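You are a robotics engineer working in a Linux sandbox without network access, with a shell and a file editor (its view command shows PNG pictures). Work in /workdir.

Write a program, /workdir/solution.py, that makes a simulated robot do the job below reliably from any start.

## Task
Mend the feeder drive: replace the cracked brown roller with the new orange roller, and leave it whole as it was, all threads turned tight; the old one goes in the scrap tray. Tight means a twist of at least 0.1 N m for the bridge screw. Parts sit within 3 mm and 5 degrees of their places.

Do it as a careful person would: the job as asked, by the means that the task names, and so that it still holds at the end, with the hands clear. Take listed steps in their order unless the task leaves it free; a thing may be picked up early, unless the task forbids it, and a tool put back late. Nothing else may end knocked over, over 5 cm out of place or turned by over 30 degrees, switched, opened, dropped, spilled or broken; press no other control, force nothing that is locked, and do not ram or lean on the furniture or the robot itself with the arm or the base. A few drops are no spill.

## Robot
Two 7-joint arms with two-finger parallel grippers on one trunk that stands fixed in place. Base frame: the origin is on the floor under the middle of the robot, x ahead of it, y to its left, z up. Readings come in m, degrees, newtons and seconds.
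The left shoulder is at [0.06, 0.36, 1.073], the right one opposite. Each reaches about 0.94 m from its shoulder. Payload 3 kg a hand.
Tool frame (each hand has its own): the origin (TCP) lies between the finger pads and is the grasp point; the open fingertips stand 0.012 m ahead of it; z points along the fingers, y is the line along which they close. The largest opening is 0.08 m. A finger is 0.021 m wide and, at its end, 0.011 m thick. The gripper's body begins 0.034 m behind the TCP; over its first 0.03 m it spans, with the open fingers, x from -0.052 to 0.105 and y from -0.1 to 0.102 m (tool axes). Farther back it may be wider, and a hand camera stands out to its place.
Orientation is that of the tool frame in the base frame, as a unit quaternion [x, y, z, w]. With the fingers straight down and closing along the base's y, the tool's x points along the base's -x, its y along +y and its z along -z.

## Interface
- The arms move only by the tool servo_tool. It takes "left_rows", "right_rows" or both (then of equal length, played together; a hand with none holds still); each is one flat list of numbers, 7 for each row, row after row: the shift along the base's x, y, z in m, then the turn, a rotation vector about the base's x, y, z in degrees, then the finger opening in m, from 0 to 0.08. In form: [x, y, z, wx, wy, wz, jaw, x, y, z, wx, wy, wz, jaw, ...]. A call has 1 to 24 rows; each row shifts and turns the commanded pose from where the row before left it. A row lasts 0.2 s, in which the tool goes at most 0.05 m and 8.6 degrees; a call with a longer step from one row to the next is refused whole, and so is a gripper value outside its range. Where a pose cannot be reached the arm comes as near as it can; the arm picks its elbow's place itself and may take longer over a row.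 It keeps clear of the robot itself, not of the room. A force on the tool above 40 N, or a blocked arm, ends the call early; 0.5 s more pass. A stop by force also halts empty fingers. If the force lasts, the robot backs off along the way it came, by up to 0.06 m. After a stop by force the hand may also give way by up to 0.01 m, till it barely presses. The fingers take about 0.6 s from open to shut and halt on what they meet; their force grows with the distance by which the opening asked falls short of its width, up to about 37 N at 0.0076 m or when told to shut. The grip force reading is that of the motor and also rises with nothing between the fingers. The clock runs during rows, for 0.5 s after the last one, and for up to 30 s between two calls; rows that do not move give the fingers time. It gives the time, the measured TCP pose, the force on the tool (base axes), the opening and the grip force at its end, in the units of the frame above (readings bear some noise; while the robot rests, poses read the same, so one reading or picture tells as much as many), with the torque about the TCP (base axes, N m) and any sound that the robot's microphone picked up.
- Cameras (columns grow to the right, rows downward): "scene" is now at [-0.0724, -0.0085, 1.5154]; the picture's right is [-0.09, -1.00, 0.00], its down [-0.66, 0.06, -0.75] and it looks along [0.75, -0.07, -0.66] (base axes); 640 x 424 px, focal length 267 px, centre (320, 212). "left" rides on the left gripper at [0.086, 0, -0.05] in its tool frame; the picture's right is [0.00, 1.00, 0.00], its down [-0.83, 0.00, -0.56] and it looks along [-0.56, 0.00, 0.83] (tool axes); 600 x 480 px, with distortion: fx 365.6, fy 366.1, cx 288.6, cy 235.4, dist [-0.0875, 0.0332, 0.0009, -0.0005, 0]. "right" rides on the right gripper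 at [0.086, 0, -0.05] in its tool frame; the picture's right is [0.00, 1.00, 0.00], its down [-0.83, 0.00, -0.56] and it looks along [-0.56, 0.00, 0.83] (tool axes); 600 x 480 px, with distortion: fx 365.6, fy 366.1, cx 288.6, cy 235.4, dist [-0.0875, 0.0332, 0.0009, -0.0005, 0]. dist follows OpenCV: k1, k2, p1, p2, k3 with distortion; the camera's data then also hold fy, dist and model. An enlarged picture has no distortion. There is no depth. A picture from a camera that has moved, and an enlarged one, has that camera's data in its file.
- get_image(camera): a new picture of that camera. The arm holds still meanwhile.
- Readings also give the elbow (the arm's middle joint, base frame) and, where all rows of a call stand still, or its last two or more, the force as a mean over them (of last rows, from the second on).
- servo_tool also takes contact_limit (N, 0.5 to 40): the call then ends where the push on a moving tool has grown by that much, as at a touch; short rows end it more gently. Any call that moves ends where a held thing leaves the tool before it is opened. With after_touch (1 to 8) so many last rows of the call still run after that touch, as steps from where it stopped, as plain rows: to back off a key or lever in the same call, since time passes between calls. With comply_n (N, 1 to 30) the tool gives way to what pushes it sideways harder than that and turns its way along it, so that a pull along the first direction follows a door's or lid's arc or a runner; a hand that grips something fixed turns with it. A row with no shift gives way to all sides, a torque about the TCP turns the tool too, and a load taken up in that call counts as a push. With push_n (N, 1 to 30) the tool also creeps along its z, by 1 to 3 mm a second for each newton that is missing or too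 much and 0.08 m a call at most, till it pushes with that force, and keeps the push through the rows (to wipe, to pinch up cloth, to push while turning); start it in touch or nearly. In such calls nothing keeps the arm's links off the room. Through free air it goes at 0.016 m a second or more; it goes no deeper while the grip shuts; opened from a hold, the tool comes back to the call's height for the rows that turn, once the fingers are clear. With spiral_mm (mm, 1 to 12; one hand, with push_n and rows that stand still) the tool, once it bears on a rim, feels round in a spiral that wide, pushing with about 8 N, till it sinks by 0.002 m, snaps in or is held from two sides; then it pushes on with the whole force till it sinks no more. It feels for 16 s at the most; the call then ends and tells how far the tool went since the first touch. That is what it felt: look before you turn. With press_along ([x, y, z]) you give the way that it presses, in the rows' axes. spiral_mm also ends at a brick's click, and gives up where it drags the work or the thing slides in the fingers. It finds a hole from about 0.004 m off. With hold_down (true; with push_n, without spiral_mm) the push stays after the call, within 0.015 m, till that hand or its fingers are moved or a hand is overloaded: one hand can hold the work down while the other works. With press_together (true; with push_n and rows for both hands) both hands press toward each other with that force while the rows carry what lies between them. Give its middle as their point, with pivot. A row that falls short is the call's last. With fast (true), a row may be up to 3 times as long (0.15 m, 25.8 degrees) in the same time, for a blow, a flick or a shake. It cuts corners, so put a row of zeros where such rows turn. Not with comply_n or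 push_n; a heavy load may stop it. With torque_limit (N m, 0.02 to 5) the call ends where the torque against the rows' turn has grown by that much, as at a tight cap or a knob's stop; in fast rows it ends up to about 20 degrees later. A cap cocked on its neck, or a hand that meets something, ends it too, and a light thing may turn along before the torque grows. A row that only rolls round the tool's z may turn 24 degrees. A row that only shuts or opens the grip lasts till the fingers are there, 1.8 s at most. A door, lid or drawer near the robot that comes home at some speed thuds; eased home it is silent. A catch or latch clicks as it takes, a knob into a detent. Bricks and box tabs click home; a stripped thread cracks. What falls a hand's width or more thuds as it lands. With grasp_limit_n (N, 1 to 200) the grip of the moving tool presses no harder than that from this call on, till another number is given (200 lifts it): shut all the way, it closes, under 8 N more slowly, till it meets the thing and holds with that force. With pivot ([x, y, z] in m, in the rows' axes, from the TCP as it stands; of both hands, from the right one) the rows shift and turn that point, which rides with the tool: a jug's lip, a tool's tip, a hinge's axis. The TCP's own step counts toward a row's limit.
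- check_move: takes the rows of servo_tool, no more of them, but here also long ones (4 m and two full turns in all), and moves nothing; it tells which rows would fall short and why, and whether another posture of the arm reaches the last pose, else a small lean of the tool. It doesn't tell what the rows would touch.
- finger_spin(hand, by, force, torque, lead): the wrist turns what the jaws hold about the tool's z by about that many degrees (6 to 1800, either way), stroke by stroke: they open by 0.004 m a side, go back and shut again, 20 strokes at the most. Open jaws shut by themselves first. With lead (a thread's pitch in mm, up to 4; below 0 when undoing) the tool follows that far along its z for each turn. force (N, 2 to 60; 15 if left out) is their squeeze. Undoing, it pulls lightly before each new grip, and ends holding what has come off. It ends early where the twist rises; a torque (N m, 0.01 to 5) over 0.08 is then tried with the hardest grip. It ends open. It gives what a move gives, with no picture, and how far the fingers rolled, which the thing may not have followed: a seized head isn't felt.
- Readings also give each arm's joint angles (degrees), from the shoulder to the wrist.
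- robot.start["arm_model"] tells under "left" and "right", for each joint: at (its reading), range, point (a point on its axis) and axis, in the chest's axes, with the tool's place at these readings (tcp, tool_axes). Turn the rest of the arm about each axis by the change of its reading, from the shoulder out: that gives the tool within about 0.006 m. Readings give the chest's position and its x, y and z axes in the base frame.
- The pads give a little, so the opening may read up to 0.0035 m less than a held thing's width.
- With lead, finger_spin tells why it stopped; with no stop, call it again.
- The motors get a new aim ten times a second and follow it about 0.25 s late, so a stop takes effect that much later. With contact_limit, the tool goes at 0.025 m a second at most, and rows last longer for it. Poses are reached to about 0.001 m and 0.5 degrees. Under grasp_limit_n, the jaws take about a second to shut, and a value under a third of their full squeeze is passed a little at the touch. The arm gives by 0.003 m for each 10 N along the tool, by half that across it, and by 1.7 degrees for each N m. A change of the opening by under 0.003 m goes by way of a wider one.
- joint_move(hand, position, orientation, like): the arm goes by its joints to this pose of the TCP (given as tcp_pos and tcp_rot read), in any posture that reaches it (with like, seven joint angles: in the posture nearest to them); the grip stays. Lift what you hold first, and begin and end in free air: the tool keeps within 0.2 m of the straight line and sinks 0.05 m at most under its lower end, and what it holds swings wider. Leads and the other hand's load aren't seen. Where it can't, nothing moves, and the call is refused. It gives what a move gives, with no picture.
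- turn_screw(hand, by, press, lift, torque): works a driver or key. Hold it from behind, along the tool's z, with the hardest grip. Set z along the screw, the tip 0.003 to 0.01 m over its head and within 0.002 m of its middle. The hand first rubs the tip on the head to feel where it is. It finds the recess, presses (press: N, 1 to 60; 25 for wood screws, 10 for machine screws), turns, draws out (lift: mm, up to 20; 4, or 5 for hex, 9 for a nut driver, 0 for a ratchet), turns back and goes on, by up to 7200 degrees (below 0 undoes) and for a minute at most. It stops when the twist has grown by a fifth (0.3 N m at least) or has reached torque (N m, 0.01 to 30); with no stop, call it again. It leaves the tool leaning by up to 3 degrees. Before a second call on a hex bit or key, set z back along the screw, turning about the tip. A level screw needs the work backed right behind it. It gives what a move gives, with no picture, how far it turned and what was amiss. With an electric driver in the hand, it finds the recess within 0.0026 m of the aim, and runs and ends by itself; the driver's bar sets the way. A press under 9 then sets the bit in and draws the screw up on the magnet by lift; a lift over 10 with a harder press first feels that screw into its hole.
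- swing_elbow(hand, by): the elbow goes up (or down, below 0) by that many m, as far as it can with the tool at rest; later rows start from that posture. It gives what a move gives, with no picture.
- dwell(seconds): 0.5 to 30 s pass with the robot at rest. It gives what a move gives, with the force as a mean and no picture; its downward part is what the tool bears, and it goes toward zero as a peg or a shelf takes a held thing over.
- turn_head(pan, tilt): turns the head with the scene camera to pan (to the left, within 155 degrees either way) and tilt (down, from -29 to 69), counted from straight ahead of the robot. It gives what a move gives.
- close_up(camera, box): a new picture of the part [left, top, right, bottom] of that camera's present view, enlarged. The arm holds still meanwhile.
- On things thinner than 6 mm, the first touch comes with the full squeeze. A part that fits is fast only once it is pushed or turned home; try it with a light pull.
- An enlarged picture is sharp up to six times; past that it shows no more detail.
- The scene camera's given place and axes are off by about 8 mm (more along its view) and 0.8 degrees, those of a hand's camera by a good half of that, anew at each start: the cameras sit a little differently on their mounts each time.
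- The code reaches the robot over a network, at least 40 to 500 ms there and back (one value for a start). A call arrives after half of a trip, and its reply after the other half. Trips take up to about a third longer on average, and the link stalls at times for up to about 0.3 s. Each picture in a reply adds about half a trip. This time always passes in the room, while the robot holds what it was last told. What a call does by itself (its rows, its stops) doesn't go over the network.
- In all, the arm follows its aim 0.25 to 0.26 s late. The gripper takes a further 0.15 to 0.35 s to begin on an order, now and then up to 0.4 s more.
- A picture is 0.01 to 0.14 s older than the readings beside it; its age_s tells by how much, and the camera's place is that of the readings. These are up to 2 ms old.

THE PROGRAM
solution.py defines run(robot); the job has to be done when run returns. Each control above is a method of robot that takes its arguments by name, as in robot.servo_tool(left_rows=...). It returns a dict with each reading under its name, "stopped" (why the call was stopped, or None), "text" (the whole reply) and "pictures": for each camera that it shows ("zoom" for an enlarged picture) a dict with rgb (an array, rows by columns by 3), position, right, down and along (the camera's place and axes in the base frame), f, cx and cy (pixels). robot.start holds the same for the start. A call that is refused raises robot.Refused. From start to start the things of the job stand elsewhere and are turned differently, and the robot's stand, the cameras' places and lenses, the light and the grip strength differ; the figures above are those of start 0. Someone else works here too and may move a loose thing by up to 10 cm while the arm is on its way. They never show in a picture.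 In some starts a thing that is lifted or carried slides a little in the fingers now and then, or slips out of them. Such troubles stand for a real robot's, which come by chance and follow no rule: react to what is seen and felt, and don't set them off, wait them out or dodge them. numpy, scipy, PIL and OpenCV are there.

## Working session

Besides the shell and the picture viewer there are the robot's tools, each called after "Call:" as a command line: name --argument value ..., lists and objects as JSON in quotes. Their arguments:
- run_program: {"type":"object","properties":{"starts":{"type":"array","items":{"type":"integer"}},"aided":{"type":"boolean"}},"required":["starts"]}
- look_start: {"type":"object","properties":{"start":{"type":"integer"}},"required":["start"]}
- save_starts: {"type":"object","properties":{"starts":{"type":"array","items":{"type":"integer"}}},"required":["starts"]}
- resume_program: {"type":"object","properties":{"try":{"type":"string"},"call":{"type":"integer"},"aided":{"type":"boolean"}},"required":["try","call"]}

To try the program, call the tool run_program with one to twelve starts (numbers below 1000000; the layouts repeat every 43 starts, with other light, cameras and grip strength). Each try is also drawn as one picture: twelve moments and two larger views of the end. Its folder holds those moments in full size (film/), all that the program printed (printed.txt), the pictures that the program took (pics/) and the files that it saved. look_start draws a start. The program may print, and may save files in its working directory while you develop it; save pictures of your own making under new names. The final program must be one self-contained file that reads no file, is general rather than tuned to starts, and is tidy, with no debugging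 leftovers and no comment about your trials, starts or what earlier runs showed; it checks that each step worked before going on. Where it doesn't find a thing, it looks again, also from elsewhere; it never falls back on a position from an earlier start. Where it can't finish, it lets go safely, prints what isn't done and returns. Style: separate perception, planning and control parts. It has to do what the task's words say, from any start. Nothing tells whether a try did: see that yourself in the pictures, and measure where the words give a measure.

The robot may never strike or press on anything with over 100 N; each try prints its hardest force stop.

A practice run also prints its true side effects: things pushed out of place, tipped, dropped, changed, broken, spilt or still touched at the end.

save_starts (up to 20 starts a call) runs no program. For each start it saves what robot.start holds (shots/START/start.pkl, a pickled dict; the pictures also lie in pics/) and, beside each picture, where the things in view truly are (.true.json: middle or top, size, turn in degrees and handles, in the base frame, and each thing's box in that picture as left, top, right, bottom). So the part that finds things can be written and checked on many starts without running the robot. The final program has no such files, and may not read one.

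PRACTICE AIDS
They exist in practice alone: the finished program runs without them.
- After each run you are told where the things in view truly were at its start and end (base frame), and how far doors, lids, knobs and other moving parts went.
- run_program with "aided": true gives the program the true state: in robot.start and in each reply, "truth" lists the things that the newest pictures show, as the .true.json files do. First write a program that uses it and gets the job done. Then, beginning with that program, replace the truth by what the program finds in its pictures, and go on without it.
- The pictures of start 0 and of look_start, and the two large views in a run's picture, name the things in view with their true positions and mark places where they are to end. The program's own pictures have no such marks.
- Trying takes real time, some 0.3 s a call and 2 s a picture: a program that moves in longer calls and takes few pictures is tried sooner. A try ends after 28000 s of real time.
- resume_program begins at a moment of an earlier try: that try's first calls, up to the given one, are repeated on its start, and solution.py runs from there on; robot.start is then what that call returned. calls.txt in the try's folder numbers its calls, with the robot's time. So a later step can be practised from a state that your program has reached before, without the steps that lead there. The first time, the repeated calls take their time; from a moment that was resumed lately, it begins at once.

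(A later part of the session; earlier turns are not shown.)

```bash
cd /workdir && cat src/3_perception.py
```

```text
# ======================================================================================================================
# Perception
# ======================================================================================================================

class View:
    """A picture with the model of the camera that took it."""

    def __init__(self, picture, frame=None):
        axes = Rotation.from_matrix(np.column_stack([picture[key] for key in ("right", "down", "along")]))
        self.frame = pose(picture["position"], axes.as_matrix()) if frame is None else frame
        self.image = picture["rgb"].astype(np.float32)
        self.size = np.array(self.image.shape[1::-1])
        self.focal = np.array([picture["f"], picture.get("fy", picture["f"])])
        self.centre = np.array([picture["cx"], picture["cy"]])
        self.distortion = np.array(picture.get("dist", np.zeros(5)), float)
        self.clear = np.ones(self.image.shape[:2], np.uint8)

    def mask_fingers(self, tool, gap):
        for side in (1, -1):
            pad = grid((-0.0105, 0.0105), (0, 0.011), (0.012, -0.008))
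            shank = np.vstack([grid((-0.0105, 0.0105), (0.004, 0.015), -0.004), grid((-0.012, 0.012), (0.006, 0.032), -0.045)])
            for body in (pad, shank):
                pixels = self.project(apply(tool, (body + (0, gap / 2, 0)) * (1, side, 1)))
                cv2.fillConvexPoly(self.clear, cv2.convexHull(pixels.astype(np.int32)), 0)

    def project(self, points):
        local = apply(inv(self.frame), points)
        x, y = np.moveaxis(local[..., :2] / np.maximum(local[..., 2:], 0.01), -1, 0)
        k1, k2, p1, p2, k3 = self.distortion
        r2 = np.minimum(x * x + y * y, 4)
        gain = 1 + r2 * (k1 + r2 * (k2 + r2 * k3))
        bent = [x * gain + 2 * p1 * x * y + p2 * (r2 + 2 * x * x), y * gain + 2 * p2 * x * y + p1 * (r2 + 2 * y * y)]
        return np.stack(bent, -1) * self.focal + self.centre

    def ray(self, pixel):
        bent = (np.asarray(pixel, float) - self.centre) / self.focal
        straight = cv2.undistortPoints(bent.reshape(1, 1, 2), np.eye(3), self.distortion).ravel()
        return self.frame[:3, :3] @ np.r_[straight, 1]

    def sees(self, points, border=8):
        pixels = self.project(points)
        inside = np.all((pixels > border) & (pixels < self.size - border), axis=-1)
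        column, row = np.clip(pixels, 0, self.size - 1).astype(int).T
        return inside & (self.clear[row, column] > 0)

    def sample(self, pixels, image=None):
        pixels = np.clip(pixels - 0.5, -9, 9999).astype(np.float32)
        return cv2.remap(self.image if image is None else image, pixels[..., 0], pixels[..., 1], cv2.INTER_CUBIC)

    @cached_property
    def features(self):
        """Maps of brightness, of edge strength and of each colour, free of the camera's colour cast."""
        smooth = cv2.GaussianBlur(self.image, (0, 0), 0.8)
        greys = smooth[np.ptp(smooth, axis=2) < 0.3 * smooth.max(axis=2)]
        tint = np.median(greys[greys.sum(axis=1) >= np.median(greys.sum(axis=1))], axis=0)
        red, green, blue = np.moveaxis(smooth / tint, 2, 0)
        total = red + green + blue + 0.1
        redness, yellowness, light = (red - green) / total, (green - blue) / total, np.log(total / 3.1)
        strength, hue = np.hypot(redness, yellowness), np.degrees(np.arctan2(yellowness, redness))
        maps = {"light": light, "redness": redness,
                "edge": np.minimum(np.hypot(*np.gradient(light)), 0.06) / 0.06,
                "red": (strength > 0.17) & (hue > -25) & (hue < 12),
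                "orange": (strength > 0.26) & (hue > 13) & (hue < 47),
                "yellow": (strength > 0.13) & (hue > 48) & (hue < 95),
                "brown": (strength > 0.08) & (strength < 0.28) & (hue > -10) & (hue < 40) & (light < -0.3)}
        return {name: values.astype(np.float32) * self.clear for name, values in maps.items()}


# ---- Coarse search. A clue says that a feature is higher at some points of a thing than at others, and by how much.

def line(start, end, count=9):
    return np.linspace(start, end, count)


def clues_for(thing):
    if thing is DRIVE:
        beside = line((-0.08, -0.031, PLATE_TOP), (0.085, -0.03, PLATE_TOP))
        rim = np.vstack([line((-0.1, -0.051, PLATE_TOP), (0.1, -0.051, PLATE_TOP), 3), beside,
                         line((0.1, -0.04, PLATE_TOP), (0.1, 0.04, PLATE_TOP), 5)])
        surround = np.vstack([line((-0.1, -0.075, 0), (0.1, -0.075, 0)), line((0.13, -0.04, 0), (0.13, 0.04, 0), 5)])
        white = line((-0.074, -0.044, PLATE_TOP), (-0.006, -0.044, PLATE_TOP))
        red = line((0.041, -0.043, PLATE_TOP), (0.079, -0.043, PLATE_TOP))
        return [("light", white, beside, 0.6), ("light", surround, rim, 0.6), ("redness", red, beside[5:], 0.17),
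                ("redness", red, line((0.041, -0.064, PLATE_TOP), (0.079, -0.064, PLATE_TOP)), 0.17)]
    if thing is TRAY:
        return [("red", grid(np.linspace(-0.058, 0.058, 7), np.linspace(-0.043, 0.043, 5), 0.02),
                 np.vstack([grid((-0.08, 0.08), np.linspace(-0.04, 0.04, 5), 0.02),
                            grid(np.linspace(-0.05, 0.05, 5), (-0.065, 0.065), 0.02)]), 0.9)]
    if thing is DRIVER:
        return [("yellow", circle(0.009, (0, 0, 0.195), 8), circle(0.035, (0, 0, 0.195), 8), 0.9),
                ("light", circle(0.035, (0, 0, 0.15), 8), circle(0.005, (0, 0, 0.15), 8), 0.8)]
    if thing is BRIDGE:
        along = np.r_[np.linspace(-0.08, -0.02, 10), np.linspace(0.02, 0.08, 10)]
        knob = grid((-0.003, 0.003), (-0.005, 0, 0.005), 0.018)
        return [("light", grid(along, 0, 0.004), knob, 0.4), ("light", grid((-0.01, 0, 0.01), (-0.04, 0.04), 0), knob, 0.4),
                ("edge", grid(along, (-0.012, 0.012), 0.003), grid(along, (-0.026, 0.026), 0), 0.9)]
    middle = (0, 0, 0.75 * thing.height)
    return [(thing.colour, circle(0.75 * thing.radius, middle, 12), circle(1.9 * thing.radius, middle, 12), 0.9)]


def search(view, clues, area, yaws=(0,), level=BENCH, step=0.003):
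    """The level pose within an area that meets the clues best, and how well: about 1 where the thing is."""
    margin = int(max(norm(points[:, :2], axis=1).max() for clue in clues for points in clue[1:3]) / step) + 1
    xs, ys = (np.arange(low - margin * step, high + margin * step, step) for low, high in area)
    distance = norm(view.frame[:3, 3] - (xs.mean(), ys.mean(), level))
    cell, layers = np.ones([int(step * view.focal[0] / distance / 2) * 2 + 1] * 2, np.uint8), {}

    def mean_at(feature, points, yaw):
        key = feature, points[0, 2]
        if key not in layers:
            pixels = view.project(grid(xs, ys, level + key[1])).reshape(len(xs), len(ys), 2)
            image = cv2.dilate(view.features[feature], cell) if feature == "edge" else view.features[feature]
            layers[key] = cv2.GaussianBlur(view.sample(pixels, cv2.blur(image, cell.shape)), (0, 0), 0.6)
        cells = np.rint(points @ turn("z", yaw).T / step).astype(int) + margin
        rows, columns = len(xs) - 2 * margin, len(ys) - 2 * margin
        return sum(layers[key][i:i + rows, j:j + columns] for i, j, _ in cells) / len(cells)

    best, found = -1, None
    for yaw in yaws:
        met = [np.clip((mean_at(feature, high, yaw) - mean_at(feature, low, yaw)) / full, 0, 1.5)
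               for feature, high, low, full in clues]
        score = cv2.GaussianBlur(np.prod(met, axis=0) ** (1 / len(met)), (0, 0), 0.6)
        if score.max() > best:
            i, j = np.unravel_index(score.argmax(), score.shape)
            best, found = score.max(), flat((xs[i + margin], ys[j + margin], level), yaw)
    return found, best


def around(frame, span):
    return [(value - span, value + span) for value in frame[:2, 3]]


def spot(view, thing, area=AREA, level=BENCH):
    """Where a thing stands, to a few millimetres of what the camera tells, or None."""
    yaws = {DRIVE: range(-180, 180, 4), TRAY: range(-180, 0, 10), BRIDGE: range(-180, 0, 3)}.get(thing, (0,))
    found, score = search(view, clues_for(thing), area, yaws, level, 0.002 if thing in (BRIDGE, SPACER) else 0.003)
    return found if score > 0.5 else None


# ---- Fine fit. An edge is a row: a point, the direction there, and the colour by which the inner side stands out.

TINTS = {"light": np.full(3, 1 / 3), "dark": np.full(3, -1 / 3), "any": np.zeros(3),
         "red": np.array([1, -0.5, -0.5]), "brown": np.array([1, -0.5, -0.5]),
         "orange": np.array([1, -0.2, -0.8]), "yellow": np.array([0.5, 0.5, -1])}


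def edge(start, end, tint, spacing=0.004):
    step = np.subtract(end, start)
    count = max(1, round(norm(step) / spacing))
    points = start + np.outer((np.arange(count) + 0.5) / count, step)
    return np.hstack([points, np.tile(np.r_[step / norm(step), TINTS[tint]], (count, 1))])


def loop(corners, tint, spacing=0.004):
    """The edges of a polygon that runs counter-clockwise."""
    return np.vstack([edge(start, end, tint, spacing) for start, end in zip(corners, np.roll(corners, -1, axis=0))])


def outline(view, frame, points, tint, spacing=0.003):
    """The silhouette of a convex body."""
    return loop(points[ConvexHull(view.project(apply(frame, points))).vertices[::-1]], tint, spacing)


def averted(view, frame, edges, margin=0):
    """For the edges of a top face: whether the wall below is turned away from the camera."""
    camera = apply(inv(frame), view.frame[:3, 3])
    return np.sum((camera - edges[:, :3]) * np.cross(edges[:, 3:6], (0, 0, 1)), axis=1) < margin


def drive_edges(view, frame, closed):
    plate = loop(rectangle((-0.11, 0.11), (-0.055, 0.055), 0.0145), "dark", 0.011)
    edges = [loop(rectangle((-0.08, 0), (-0.0494, -0.0382), PLATE_TOP), "light"),
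             loop(rectangle((0.035, 0.085), (-0.0498, -0.0358), PLATE_TOP), "red"), plate[averted(view, frame, plate)]]
    if closed:
        bridge = loop(rectangle((-0.082, 0.082), (-0.012, 0.012), BRIDGE_TOP), "light", 0.006)
        edges.append(bridge[averted(view, frame, bridge, 0.04)])
    else:
        edges += [loop(circle(0.0025, (u, 0, 0.047), 10), "dark") for u in POSTS]
    return np.vstack(edges)


def part_edges(view, frame, part):
    """The outlines of a part's pieces, as far as they show, and the circle on the face that is turned to the camera."""
    from_above = int(apply(inv(frame), view.frame[:3, 3])[2] > part.height / 2)
    edges = [loop(circle(part.faces[from_above], (0, 0, from_above * part.height), 20), "any")] if part.faces else []
    nearer = None
    for points, tint in part.pieces[::-1] if from_above else part.pieces:
        piece = outline(view, frame, points, tint, np.ptp(points[:, 0]) / 40)
        if nearer is not None:
            piece = piece[np.any(view.project(apply(frame, piece[:, :3])) @ nearer[:, :2].T + nearer[:, 2] > 2, axis=1)]
        edges.append(piece)
        nearer = ConvexHull(view.project(apply(frame, points))).equations
    return np.vstack(edges)


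def pad_edges(gap):
    """The outer edges of the two finger pads, in the tool's frame."""
    edges = []
    for side in (1, -1):
        sides = [((0.0086, 0.0027, 0.01084), (0.0086, 0.0077, 0.01084)), ((0.0086, 0.0094, 0.0095), (0.0087, 0.0094, -0.0035)),
                 ((0.0073, 0.008, -0.0048), (-0.0067, 0.008, -0.0048)), ((-0.0081, 0.0067, -0.0048), (-0.0081, 0.0033, -0.0048))]
        for ends in sides:
            ends = (np.array(ends) + (0, gap / 2, 0)) * (1, side, 1)
            edges.append(edge(*ends[::-side], "dark", 0.0013))
    return np.vstack(edges)


def in_picture(view, frame, edges):
    """The edges' pixels and their outward normals."""
    pixels = view.project(apply(frame, edges[:, :3]))
    along = view.project(apply(frame, edges[:, :3] + 1e-4 * edges[:, 3:6])) - pixels
    return pixels, along[:, ::-1] * (-1, 1) / norm(along, axis=1, keepdims=True)


def contrast(steps, edges):
    return np.where(edges[:, 6:].any(axis=1), np.sum(steps * edges[:, 6:], axis=-1), np.abs(steps).mean(axis=-1))


def best_shift(view, frame, edges, freedom):
    """The shift, along the first two free axes and in units of their freedom, that meets the most edges."""
    pixels, normals = in_picture(view, frame, edges)
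    axes = np.flatnonzero(freedom[:3] > 0.001)[:2]
    flows = np.array([in_picture(view, frame @ pose(np.eye(3)[axis] * freedom[axis]), edges)[0] - pixels for axis in axes])
    ranges = [np.linspace(-1, 1, 2 * int(min(30, norm(flow, axis=1).mean() / 1.5)) + 3) for flow in flows]
    shifts = np.stack(np.meshgrid(*ranges), -1).reshape(-1, len(axes))
    inner, outer = (view.sample(pixels + np.tensordot(shifts, flows, 1) + normals * side) for side in (-1.5, 1.5))
    return shifts[np.clip(contrast(inner - outer, edges), -20, 20).sum(axis=1).argmax()] @ np.eye(6)[axes]


def trace(view, frame, edges, reach):
    """For each edge the strongest step within reach across it: its pixel, the normal, and whether there is one."""
    pixels, normals = in_picture(view, frame, edges)
    offsets = np.arange(-reach - 2, reach + 2.01, 0.5)
    across = pixels + normals * offsets[:, None, None]
    profile = sum(view.sample(across + normals[:, ::-1] * (side, -side)) for side in (-1, 0, 1)) / 3
    steps = contrast(-2 * gaussian_filter1d(profile, 1.2, axis=0, order=1), edges)
    peak = steps[4:-4].argmax(axis=0) + 4
    before, top, after = (steps[peak + side, np.arange(len(edges))] for side in (-1, 0, 1))
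    offset = offsets[peak] + 0.5 * np.clip(0.5 * (before - after) / np.minimum(before - 2 * top + after, -1e-6), -1, 1)
    return pixels + normals * offset[:, None], normals, (top > 3) & (peak > 4) & (peak < len(offsets) - 5)


def fit(view, guess, edges, freedom):
    """Fits edges to a picture. Returns the pose and the share of the edges that lie on a step in the picture.

    freedom is how far the guess may be off, along and about its own three axes.
    """
    edges = edges[view.sees(apply(guess, edges[:, :3]))]
    if len(edges) < 20:
        return guess, 0
    freedom = np.array(freedom)
    change = best_shift(view, guess, edges, freedom)
    for reach in (8, 5, 3, 2, 2):
        pixels, normals, found = trace(view, guess @ twist(change * freedom), edges, reach)
        scale = max(0.25, reach / 6 - 0.2)

        def distances(values):
            offsets = view.project(apply(guess @ twist(values * freedom), edges[:, :3])) - pixels
            return np.sum(offsets * normals, axis=1)[found]

        def misfit(values):
            apart = distances(values) / scale
            return np.r_[np.sign(apart) * np.sqrt(np.log1p(apart ** 2)), values]

        change = least_squares(misfit, change, method="lm").x
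    return guess @ twist(change * freedom), np.sum(np.abs(distances(change)) < 0.8) / len(edges)


def best_fit(view, guesses, edges, freedom, least):
    """The best fit from several guesses, or None if too small a share of its edges is met."""
    best = None
    for guess in guesses:
        found, share = fit(view, guess, edges, freedom)
        if share > least:
            best, least = found, share
        if share > 0.75:
            break
    return best


def fit_drive(view, guess, closed, tilt=0.1):
    guesses = [guess @ flat((0, 0, 0), yaw) for yaw in (0, 1.5, -1.5, 3, -3)]
    return best_fit(view, guesses, drive_edges(view, guess, closed), (0.012, 0.012, 0.01, tilt, tilt, 2.5), 0.45)


def fit_lying(view, part, guess, least=0.42):
    """The pose of a part that lies level at the height of the guess, or None."""
    guesses = [guess @ flat((0, 0, 0), yaw) for yaw in ((0, 1.5, -1.5, 3, -3) if part is BRIDGE else (0,))]
    freedom = (0.008, 0.008, 0.0003, 1e-3, 1e-3, 3 if part is BRIDGE else 1e-3)
    return best_fit(view, guesses, part_edges(view, guess, part), freedom, least)


def fit_held(view, part, tool, held):
    """A held part's pose in the tool's frame, or None. Of the bridge only the knob shows well, and so only its height."""
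    freedom = (1e-5, 3e-4, 0.008, 1e-3, 1e-3, 1e-3) if part is BRIDGE else (0.008, 1e-5, 0.008, 1e-3, 5, 1e-3)
    for _ in range(2):
        edges = outline(view, tool @ held, *part.pieces[1], 0.001) if part is BRIDGE else part_edges(view, tool @ held, part)
        edges[:, :3], edges[:, 3:6] = apply(held, edges[:, :3]), edges[:, 3:6] @ held[:3, :3].T
        found, share = fit(view, tool, edges, freedom)
        held = inv(tool) @ found @ held
    return held if share > 0.3 else None


def fit_cap(view, guess):
    """Where the standing screwdriver's yellow cap is, or None."""
    cap = np.vstack([cylinder(0.0148, 0.183, 0.203), circle(0.011, (0, 0, DRIVER_TOP))])
    found, share = fit(view, guess, outline(view, guess, cap, "yellow"), (0.006, 0.006, 1e-5, 1e-3, 1e-3, 1e-3))
    return found if share > 0.2 else None


def tip_pixel(view, guess):
    """The pixel of the held screwdriver's dark tip, which shows over bare bench at the top of its shaft, or None."""
    millimetre = 0.001 * view.focal[0] / apply(inv(view.frame), guess)[2]
    light = view.features["light"]
    blurred, apart = cv2.blur(light, (int(3 * millimetre),) * 2), int(6 * millimetre)
    beside = np.min([np.roll(blurred, shift, axis) for shift, axis in ((apart, 1), (-apart, 1), (apart, 0))], axis=0)
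    darker = (beside - blurred)[apart:-apart, apart:-apart]
    row, column = np.unravel_index(darker.argmax(), darker.shape)
    tip = light[row:row + 2 * apart, column:column + 2 * apart] < blurred[row + apart, column + apart] + darker.max() / 2
    top = np.argmax(tip.sum(axis=1) > 2.5 * millimetre)
    columns = np.nonzero(tip[top + int(1.5 * millimetre):top + int(4 * millimetre)])[1]
    if darker.max() < 0.3 or not columns.size:
        return None
    return np.array([column + columns.mean() + 0.5, row + top - 0.2 * millimetre])


def fit_pads(view, tool, gap):
    """The tool's pose as the camera sees it, or None."""
    guesses = [pose(view.frame[:3, 2] * depth) @ tool for depth in (0, 0.004, -0.004, 0.008, -0.008, 0.012, -0.012)]
    return best_fit(view, guesses, pad_edges(gap), (0.012, 0.012, 0.005, 1e-3, 1e-3, 0.6), 0.7)


def find_drive(view, guess, closed, tilt=0.1):
    found = fit_drive(view, guess, closed, tilt)
    if found is None:
        guess = spot(view, DRIVE, around(guess, 0.13))
        found = None if guess is None else fit_drive(view, guess, closed, tilt)
    return found


def find_lying(view, part, guess):
    """A part that lies level near a guess, on the bench or at the height of the drive's plate, or None."""
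    found = fit_lying(view, part, guess)
    for level in (BENCH, BENCH + PLATE_TOP):
        if found is None:
            found = spot(view, part, around(guess, 0.12), level)
            found = None if found is None else fit_lying(view, part, found)
    return found


def holds_roller(view, tray):
    """Whether a roller's bright bush shows in the tray."""
    top = (0, 0, 0.004 + OLD_ROLLER.height)
    return search(view, [("light", circle(0.0065, top, 8), circle(0.014, top, 12), 0.6)], around(tray, 0.035))[1] > 0.45


def is_seated(view, part, drive):
    seat = drive @ part.seat
    found = fit_lying(view, part, seat, 0.25)
    return found is not None and norm(found[:3, 3] - seat[:3, 3]) < 0.002


# ---- The rest of the bench

CELL, NO_BENCH, LOW, TALL = 0.005, 0.001, 0.025, 0.27
CELLS = np.stack(np.meshgrid(*(np.arange(low, high, CELL) for low, high in AREA), [BENCH], indexing="ij"), -1)[:, :, 0]


def silhouettes(view, places):
    mask = np.zeros_like(view.clear)
    for thing, frame in places.items():
        body = apply(frame, np.vstack([thing.top, thing.top * (1, 1, 0)]))
        cv2.fillConvexPoly(mask, cv2.convexHull(view.project(body).astype(np.int32)), 1)
    return mask


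def clutter(view, places):
    """For each cell the height of whatever stands there, apart from the things at these places."""
    known = cv2.dilate(silhouettes(view, places), np.ones((13, 13), np.uint8))
    smooth = cv2.morphologyEx(np.uint8(view.features["edge"] < 0.5), cv2.MORPH_OPEN, np.ones((3, 3), np.uint8))
    labels = cv2.connectedComponents(smooth, connectivity=4)[1]
    beside = cv2.dilate(known, np.ones((15, 15), np.uint8)) > known
    bench = labels == np.bincount(labels[beside & (labels > 0)]).argmax()
    bench &= np.abs(view.features["light"] - np.median(view.features["light"][bench])) < 0.35
    bench = cv2.morphologyEx(bench | known, cv2.MORPH_CLOSE, np.ones((5, 5), np.uint8))
    bare = view.sample(view.project(CELLS), bench.astype(np.float32)) > 0.5
    standing = np.uint8(np.maximum.accumulate(bare, axis=0) & ~bare)
    standing = cv2.morphologyEx(standing, cv2.MORPH_OPEN, np.ones((3, 3), np.uint8))
    tall = cv2.morphologyEx(standing, cv2.MORPH_OPEN, cv2.getStructuringElement(cv2.MORPH_ELLIPSE, (17, 17)))
    return np.select([tall > 0, standing > 0, ~bare], [TALL, LOW, NO_BENCH], 0)
```

```bash
cd /workdir && cat src/4_planning.py src/5_control.py
```

```text
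# ======================================================================================================================
# Planning
# ======================================================================================================================

DOWN = np.diag([-1.0, 1, -1])
SHOULDERS = {"left": np.array([0.06, 0.36]), "right": np.array([0.06, -0.36])}
HANDEDNESS = {"left": -1, "right": 1}
REACH = 0.76  # from the shoulder, for an upright hand with some bend left in the arm
WRIST = 0.21  # from the grasp point back to the wrist


def upright(position, yaw):
    return pose(position, turn("z", yaw) @ DOWN)


def hand_yaw(side, tool):
    """The hand's turn about the vertical, counted through the range that its wrist can roll."""
    return wrap(heading(tool[:2, 1]) - 90, heading(tool[:2, 3] - SHOULDERS[side]) + 45 * HANDEDNESS[side])


def grasp_of(part):
    """The tool's pose in the frame of a part that it holds."""
    return upright((0, 0, part.grip), 90)


def overreach(side, points):
    return norm(np.asarray(points)[..., :2] - SHOULDERS[side], axis=-1) - REACH


def shared(points):
    """Whether the left hand reaches points too, if it leans."""
    return overreach("left", points) < 0.06


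def leans(side, tool, step=3):
    """The pose, tipped ever more about the fingers' closing line, wherever that has the wrist within reach."""
    tipped = [tool @ pose(rotation=turn("y", angle)) for angle in sorted(range(-24, 25, step), key=abs)]
    return [tool for tool in tipped if overreach(side, apply(tool, (0, 0, -WRIST))) < 0.023]


def leaned(side, tool):
    return next(iter(leans(side, tool)), None)


def glide(side, start, end, step):
    """Poses from one to another, each within a row's travel of the one before."""
    yaws = np.array([hand_yaw(side, tool) for tool in (start, end)])
    leans = np.array([Rotation.from_matrix(turn("z", -yaw) @ tool[:3, :3] @ DOWN).as_rotvec(degrees=True)
                      for yaw, tool in zip(yaws, (start, end))])
    count = int(max(norm(end[:3, 3] - start[:3, 3]) / step, (np.ptp(yaws) + norm(leans[1] - leans[0])) / 8.2)) + 1
    return [flat(weights @ [start[:3, 3], end[:3, 3]], weights @ yaws) @ twist(np.r_[0, 0, 0, weights @ leans]) @ pose(rotation=DOWN)
            for weights in np.linspace((1, 0), (0, 1), count + 1)[1:]]


def at_height(tool, z):
    return raised(tool, z - tool[2, 3])


def axis_upright(tip, point, yaw):
    """The tool's pose that stands a held screwdriver upright with its tip on a point."""
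    rotation = turn("z", yaw) @ DOWN @ align(tip, (0, 0, 1))
    return pose(point - rotation @ tip, rotation)


# A shape is a list of discs (x, y, z, radius) that cover a body from below.

def hand_shape(jaw):
    fingers = [(0, side * (jaw / 2 + out), z, radius) for side in (1, -1)
               for out, z, radius in ((0.005, 0.012, 0.012), (0.015, -0.012, 0.015))]
    return fingers + [(x, y, -0.034, radius) for x, y, radius in
                      ((0, 0, 0.052), (0, 0.065, 0.042), (0, -0.065, 0.042), (0.075, 0, 0.035))]


def footprint(thing, frame=np.eye(4)):
    length, width = thing.top[:, :2].max(axis=0)
    radius = min(width, 0.02)
    spots = grid(*(np.linspace(radius - half, half - radius, int(2 * (half - radius) / radius + 0.99) + 1)
                   for half in (length, width)), 0)
    return [(*point, radius) for point in apply(frame, spots)]


def cells_of(points):
    cells = np.rint((points[:, :2] - CELLS[0, 0, :2]) / CELL).astype(int)
    return tuple(np.clip(cells, 0, np.array(CELLS.shape[:2]) - 1).T)


class Layout:
    """Where the things stand, and the room that this leaves."""

    def __init__(self):
        self.places = {}
        self.stack = [OLD_ROLLER, SPACER, BRIDGE, *SCREWS]  # the parts that are on the drive
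        self.clutter = np.zeros(CELLS.shape[:2])

    def room(self, shape, frames, without=()):
        """For each pose of a shape, the least sideways gap to anything that stands as high."""
        heights, frames = self.clutter.copy(), np.array(frames)
        places = {thing: frame for thing, frame in self.places.items() if thing not in without}
        if DRIVE in places:
            places.update({part: places[DRIVE] @ part.seat for part in self.stack})
        for thing, frame in places.items():
            points = apply(frame, thing.top)
            np.maximum.at(heights, cells_of(points), points[:, 2] - BENCH)
        discs = np.array(shape)
        points = (frames[:, None, :3, :3] @ discs[:, :3, None])[..., 0] + frames[:, None, :3, 3]
        levels = np.maximum(0, np.round((points[..., 2] - BENCH - 0.006) / 0.002)) * 0.002
        gaps = np.ones(levels.shape)
        for level in np.unique(levels[levels < heights.max()]):
            gaps[levels == level] = distance_transform_edt(heights <= level, sampling=CELL)[cells_of(points[levels == level])]
        return np.min(gaps - discs[:, 3], axis=1)

    def route(self, side, shape, start, end, floor):
        """The corners of a way to a pose. It keeps above a floor, and rises over whatever is in the way."""
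        way, levels = [start] + glide(side, start, end, 0.01), floor + np.arange(0, 0.55, 0.035) ** 2
        blocked = self.room(shape, [at_height(tool, z) for z in levels for tool in way]) < 0.014
        heights = levels[blocked.reshape(len(levels), -1)[:-1].sum(axis=0)]
        heights = np.minimum(np.maximum.accumulate(heights), np.maximum.accumulate(heights[::-1])[::-1])
        corners = [at_height(start, heights[0])]
        for i in np.flatnonzero(np.diff(heights)):
            tool = way[i] if heights[i + 1] > heights[i] else way[i + 1]
            corners += [at_height(tool, heights[i]), at_height(tool, heights[i + 1])]
        return corners + [at_height(end, heights[-1]), end]

    def roomiest(self, side, tools, jaw, without=()):
        """Of hand poses in order of liking, the first with room to spare or else the roomiest, leaned to be in reach."""
        tools = [tipped for tool in tools for tipped in leans(side, tool, 6)]
        if not tools:
            return None
        room = self.room(hand_shape(jaw), tools, without)
        return tools[np.argmax(np.minimum(room, 0.015) - 6e-4 * np.array([lean_of(tool) for tool in tools]))]

    def grasp(self, side, thing, height, jaw):
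        """A hand pose at some height over a thing: along the bridge, or turned any way over another thing."""
        place = self.places[thing]
        yaws = yaw_of(place) + np.array([90, 270]) if thing is BRIDGE else np.arange(0, 360, 15)
        yaws = wrap(yaws * HANDEDNESS[side], 70)
        yaws = sorted(yaws[(yaws > -70) & (yaws < 200)], key=lambda yaw: abs(yaw - 10))
        tools = [upright(apply(place, (0, 0, height)), yaw * HANDEDNESS[side]) for yaw in yaws]
        return self.roomiest(side, tools, jaw, [thing])

    def free_spot(self, shape, near, yaws, zone=lambda points: True):
        """An upright pose of the right hand with room for a shape, close to a pose and well in from the bench's edge."""
        points = CELLS[::3, ::3].reshape(-1, 3)
        points = points[(overreach("right", points) < 0) & zone(points)]
        tools = np.array([upright((*point[:2], near[2, 3]), yaw) for yaw in yaws for point in points])
        room = self.room(shape, tools)
        inland = distance_transform_edt(self.clutter != NO_BENCH, sampling=CELL)[cells_of(tools[:, :3, 3])]
        detour = norm(tools[:, :2, 3] - near[:2, 3], axis=1) + 5e-4 * np.abs(np.repeat(yaws, len(points)) - yaws[0])
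        best = np.argmax((room > 0.004) + 6 * np.minimum(room, 0.03) + 3 * np.minimum(inland, 0.1) - detour)
        return tools[best] if room[best] > 0.004 else None

    def work_place(self):
        """The nearest place for the drive where the right hand can reach both screws and spin round them."""
        shifts = grid(*[np.arange(-0.14, 0.141, 0.01)] * 2, 0)
        drives = np.array([pose(shift) @ self.places[DRIVE] for shift in shifts])
        screws = drives[:, None, :3, :] @ np.array([(u, 0, 0, 1) for u in POSTS])[:, :, None]
        spare = -overreach("right", screws[..., 0]).max(axis=1) + 0.015
        spin = self.room([(u, 0, BRIDGE_TOP + 0.046, 0.11) for u in POSTS], drives, [DRIVE]) + 0.002
        ways = [[pose(shift * share) @ self.places[DRIVE] for shift in shifts] for share in np.linspace(0, 1, 8)]
        slide = np.array([self.room(footprint(DRIVE), way, [DRIVE]) for way in ways])
        slide = 0.015 + np.minimum(slide - np.minimum(slide[0], 0.015), 0).min(axis=0)
        return drives[np.argmax(20 * np.minimum(np.min([spare, spin, slide], axis=0), 0.015) - norm(shifts, axis=1))]


# ======================================================================================================================
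# Control
# ======================================================================================================================

class Setback(Exception):
    """A step didn't work out. It may be tried again after a fresh look."""


def need(value, lack):
    if value is None:
        raise Setback(lack)
    return value


class Hand:
    """One arm with its gripper and its camera."""

    def __init__(self, robot, side, layout):
        self.robot, self.side, self.layout = robot, side, layout
        self.reply = robot.start
        self.aim = self.measured
        self.jaw = min(0.08, self.gap)
        self.load, self.held = None, None  # the thing in the fingers, and its pose in the tool's frame
        self.mount = inv(self.aim) @ View(robot.start["pictures"][side]).frame
        self.register(robot.start["pictures"][side])

    # ---- Readings

    def reading(self, name):
        return np.array(self.reply[f"{self.side}_{name}"], float)

    @property
    def measured(self):
        return pose(self.reading("tcp_pos"), Rotation.from_quat(self.reading("tcp_rot")).as_matrix())

    @property
    def gap(self):
        return float(self.reading("finger_gap"))

    @property
    def height(self):
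        return self.aim[2, 3] - BENCH

    @property
    def yaw(self):
        return hand_yaw(self.side, self.aim)

    @property
    def roll_to_middle(self):
        """The turn about the vertical that brings the right wrist to the middle of its range."""
        return self.reading("joint angles")[6] - np.mean(self.robot.start["arm_model"][self.side]["range"][6])

    # ---- The camera

    def register(self, picture):
        """Sets the camera's place on the hand by where the finger pads show in a picture."""
        pads = fit_pads(View(picture, self.mount), np.eye(4), self.gap)
        if pads is not None:
            self.mount = inv(pads) @ self.mount

    def picture(self):
        self.aim = pose((self.aim[:3, 3] + self.measured[:3, 3]) / 2, self.measured[:3, :3])
        return self.robot.get_image(camera=self.side)["pictures"][self.side]

    def view_of(self, picture):
        view = View(picture, self.aim @ self.mount)
        view.mask_fingers(self.aim, self.gap)
        return view

    def look(self):
        return self.view_of(self.picture())

    def look_closely(self, point):
        middle = View(self.robot.start["pictures"][self.side], self.aim @ self.mount).project(point)
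        box = np.r_[middle - (100, 80), middle + (100, 80)]
        return View(self.robot.close_up(camera=self.side, box=box.tolist())["pictures"]["zoom"], self.aim @ self.mount)

    # ---- Motion

    def play(self, rows, **options):
        """Plays rows; tells whether they ran to their end."""
        for first in range(0, len(rows), 24):
            batch = np.array(rows[first:first + 24])
            self.reply = self.robot.servo_tool(**{f"{self.side}_rows": batch.ravel().tolist()}, **options)
            for row in batch:
                self.aim = pose(self.aim[:3, 3] + row[:3], twist(row[:6])[:3, :3] @ self.aim[:3, :3])
            yielded = options.keys() & {"comply_n", "push_n"} or "out of reach" in self.reply["text"]
            if yielded or self.reply["stopped"]:
                self.aim = self.measured
            self.check_load()
            if self.reply["stopped"]:
                return False
        return True

    def row(self, shift=(0, 0, 0), rotation=(0, 0, 0)):
        return np.r_[shift, rotation, self.jaw]

    def rows_between(self, start, end, step):
        poses = [start] + glide(self.side, start, end, step)
        return [self.row(after[:3, 3] - before[:3, 3],
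                         Rotation.from_matrix(after[:3, :3] @ before[:3, :3].T).as_rotvec(degrees=True))
                for before, after in zip(poses, poses[1:])]

    def rows_to_roll(self, angle, rise=0, step=24):
        count = int(abs(angle) / step) + 1
        return [self.row((0, 0, rise / count), (0, 0, angle / count))] * count

    def arrive(self, rows, target):
        if not self.play(rows):
            raise Setback(f"the {self.side} hand was stopped on its way")
        if 0.002 < norm(self.aim[:3, 3] - target[:3, 3]) < 0.03:
            self.play(self.rows_between(self.aim, target, 0.01) + [self.row()])
        if norm(self.measured[:3, 3] - target[:3, 3]) > 0.01:
            raise Setback(f"the {self.side} hand can't get where it should")

    def move(self, target, step=0.02, rest=1):
        self.arrive(self.rows_between(self.aim, target, step) + [self.row()] * rest, target)

    def travel(self, target, jaw=None):
        """Goes to a pose in free air, over whatever is in the way."""
        jaw = self.jaw if jaw is None else jaw
        shape = hand_shape(max(jaw, self.gap))
        if self.load is not None:
            shape += [(*self.held[:3, 3], 0.01)] if self.load is DRIVER else footprint(self.load, self.held)
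        heights = self.aim[2, 3], target[2, 3]
        floor = min(heights) if self.load else min(max(heights), BENCH + 0.2)
        corners, rows = [self.aim] + self.layout.route(self.side, shape, self.aim, target, floor), []
        for start, end in zip(corners, corners[1:]):
            rows += self.rows_between(start, end, 0.02 if self.load else 0.03)
            self.jaw = jaw
        self.arrive(rows + [self.row()] * 2, target)

    def feel(self, target, force, step=0.004, **options):
        """Goes gently toward a pose; tells whether it met something on the way."""
        return not self.play(self.rows_between(self.aim, target, step), contact_limit=force, **options)

    def descend(self, target, thing):
        """Brings the open fingers down round a thing."""
        self.feel(target, 5)
        if self.aim[2, 3] - target[2, 3] > 0.0035:
            raise Setback(f"something is in the way of the {thing.name}")

    def roll(self, angle, rise=0):
        self.arrive(self.rows_to_roll(angle, rise), raised(self.aim, rise))

    def park(self):
        self.travel(upright((0.45, -0.45 * HANDEDNESS[self.side], 1.08), 0))

    # ---- The fingers

    def grip(self, jaw):
        self.jaw = jaw
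        self.play([self.row()] * 2)

    def pinch(self, thing, width):
        self.grip(0)
        if abs(self.gap - width) > 0.003:
            raise Setback(f"the fingers missed the {thing}")

    def release(self, jaw):
        self.load = None
        self.grip(jaw)

    def check_load(self):
        if self.load is not None and self.gap < 0.004:
            lost, self.load = self.load, None
            self.layout.places[lost] = flat((*self.aim[:2, 3], BENCH))
            raise Setback(f"the {lost.name} slipped out of the fingers")
```

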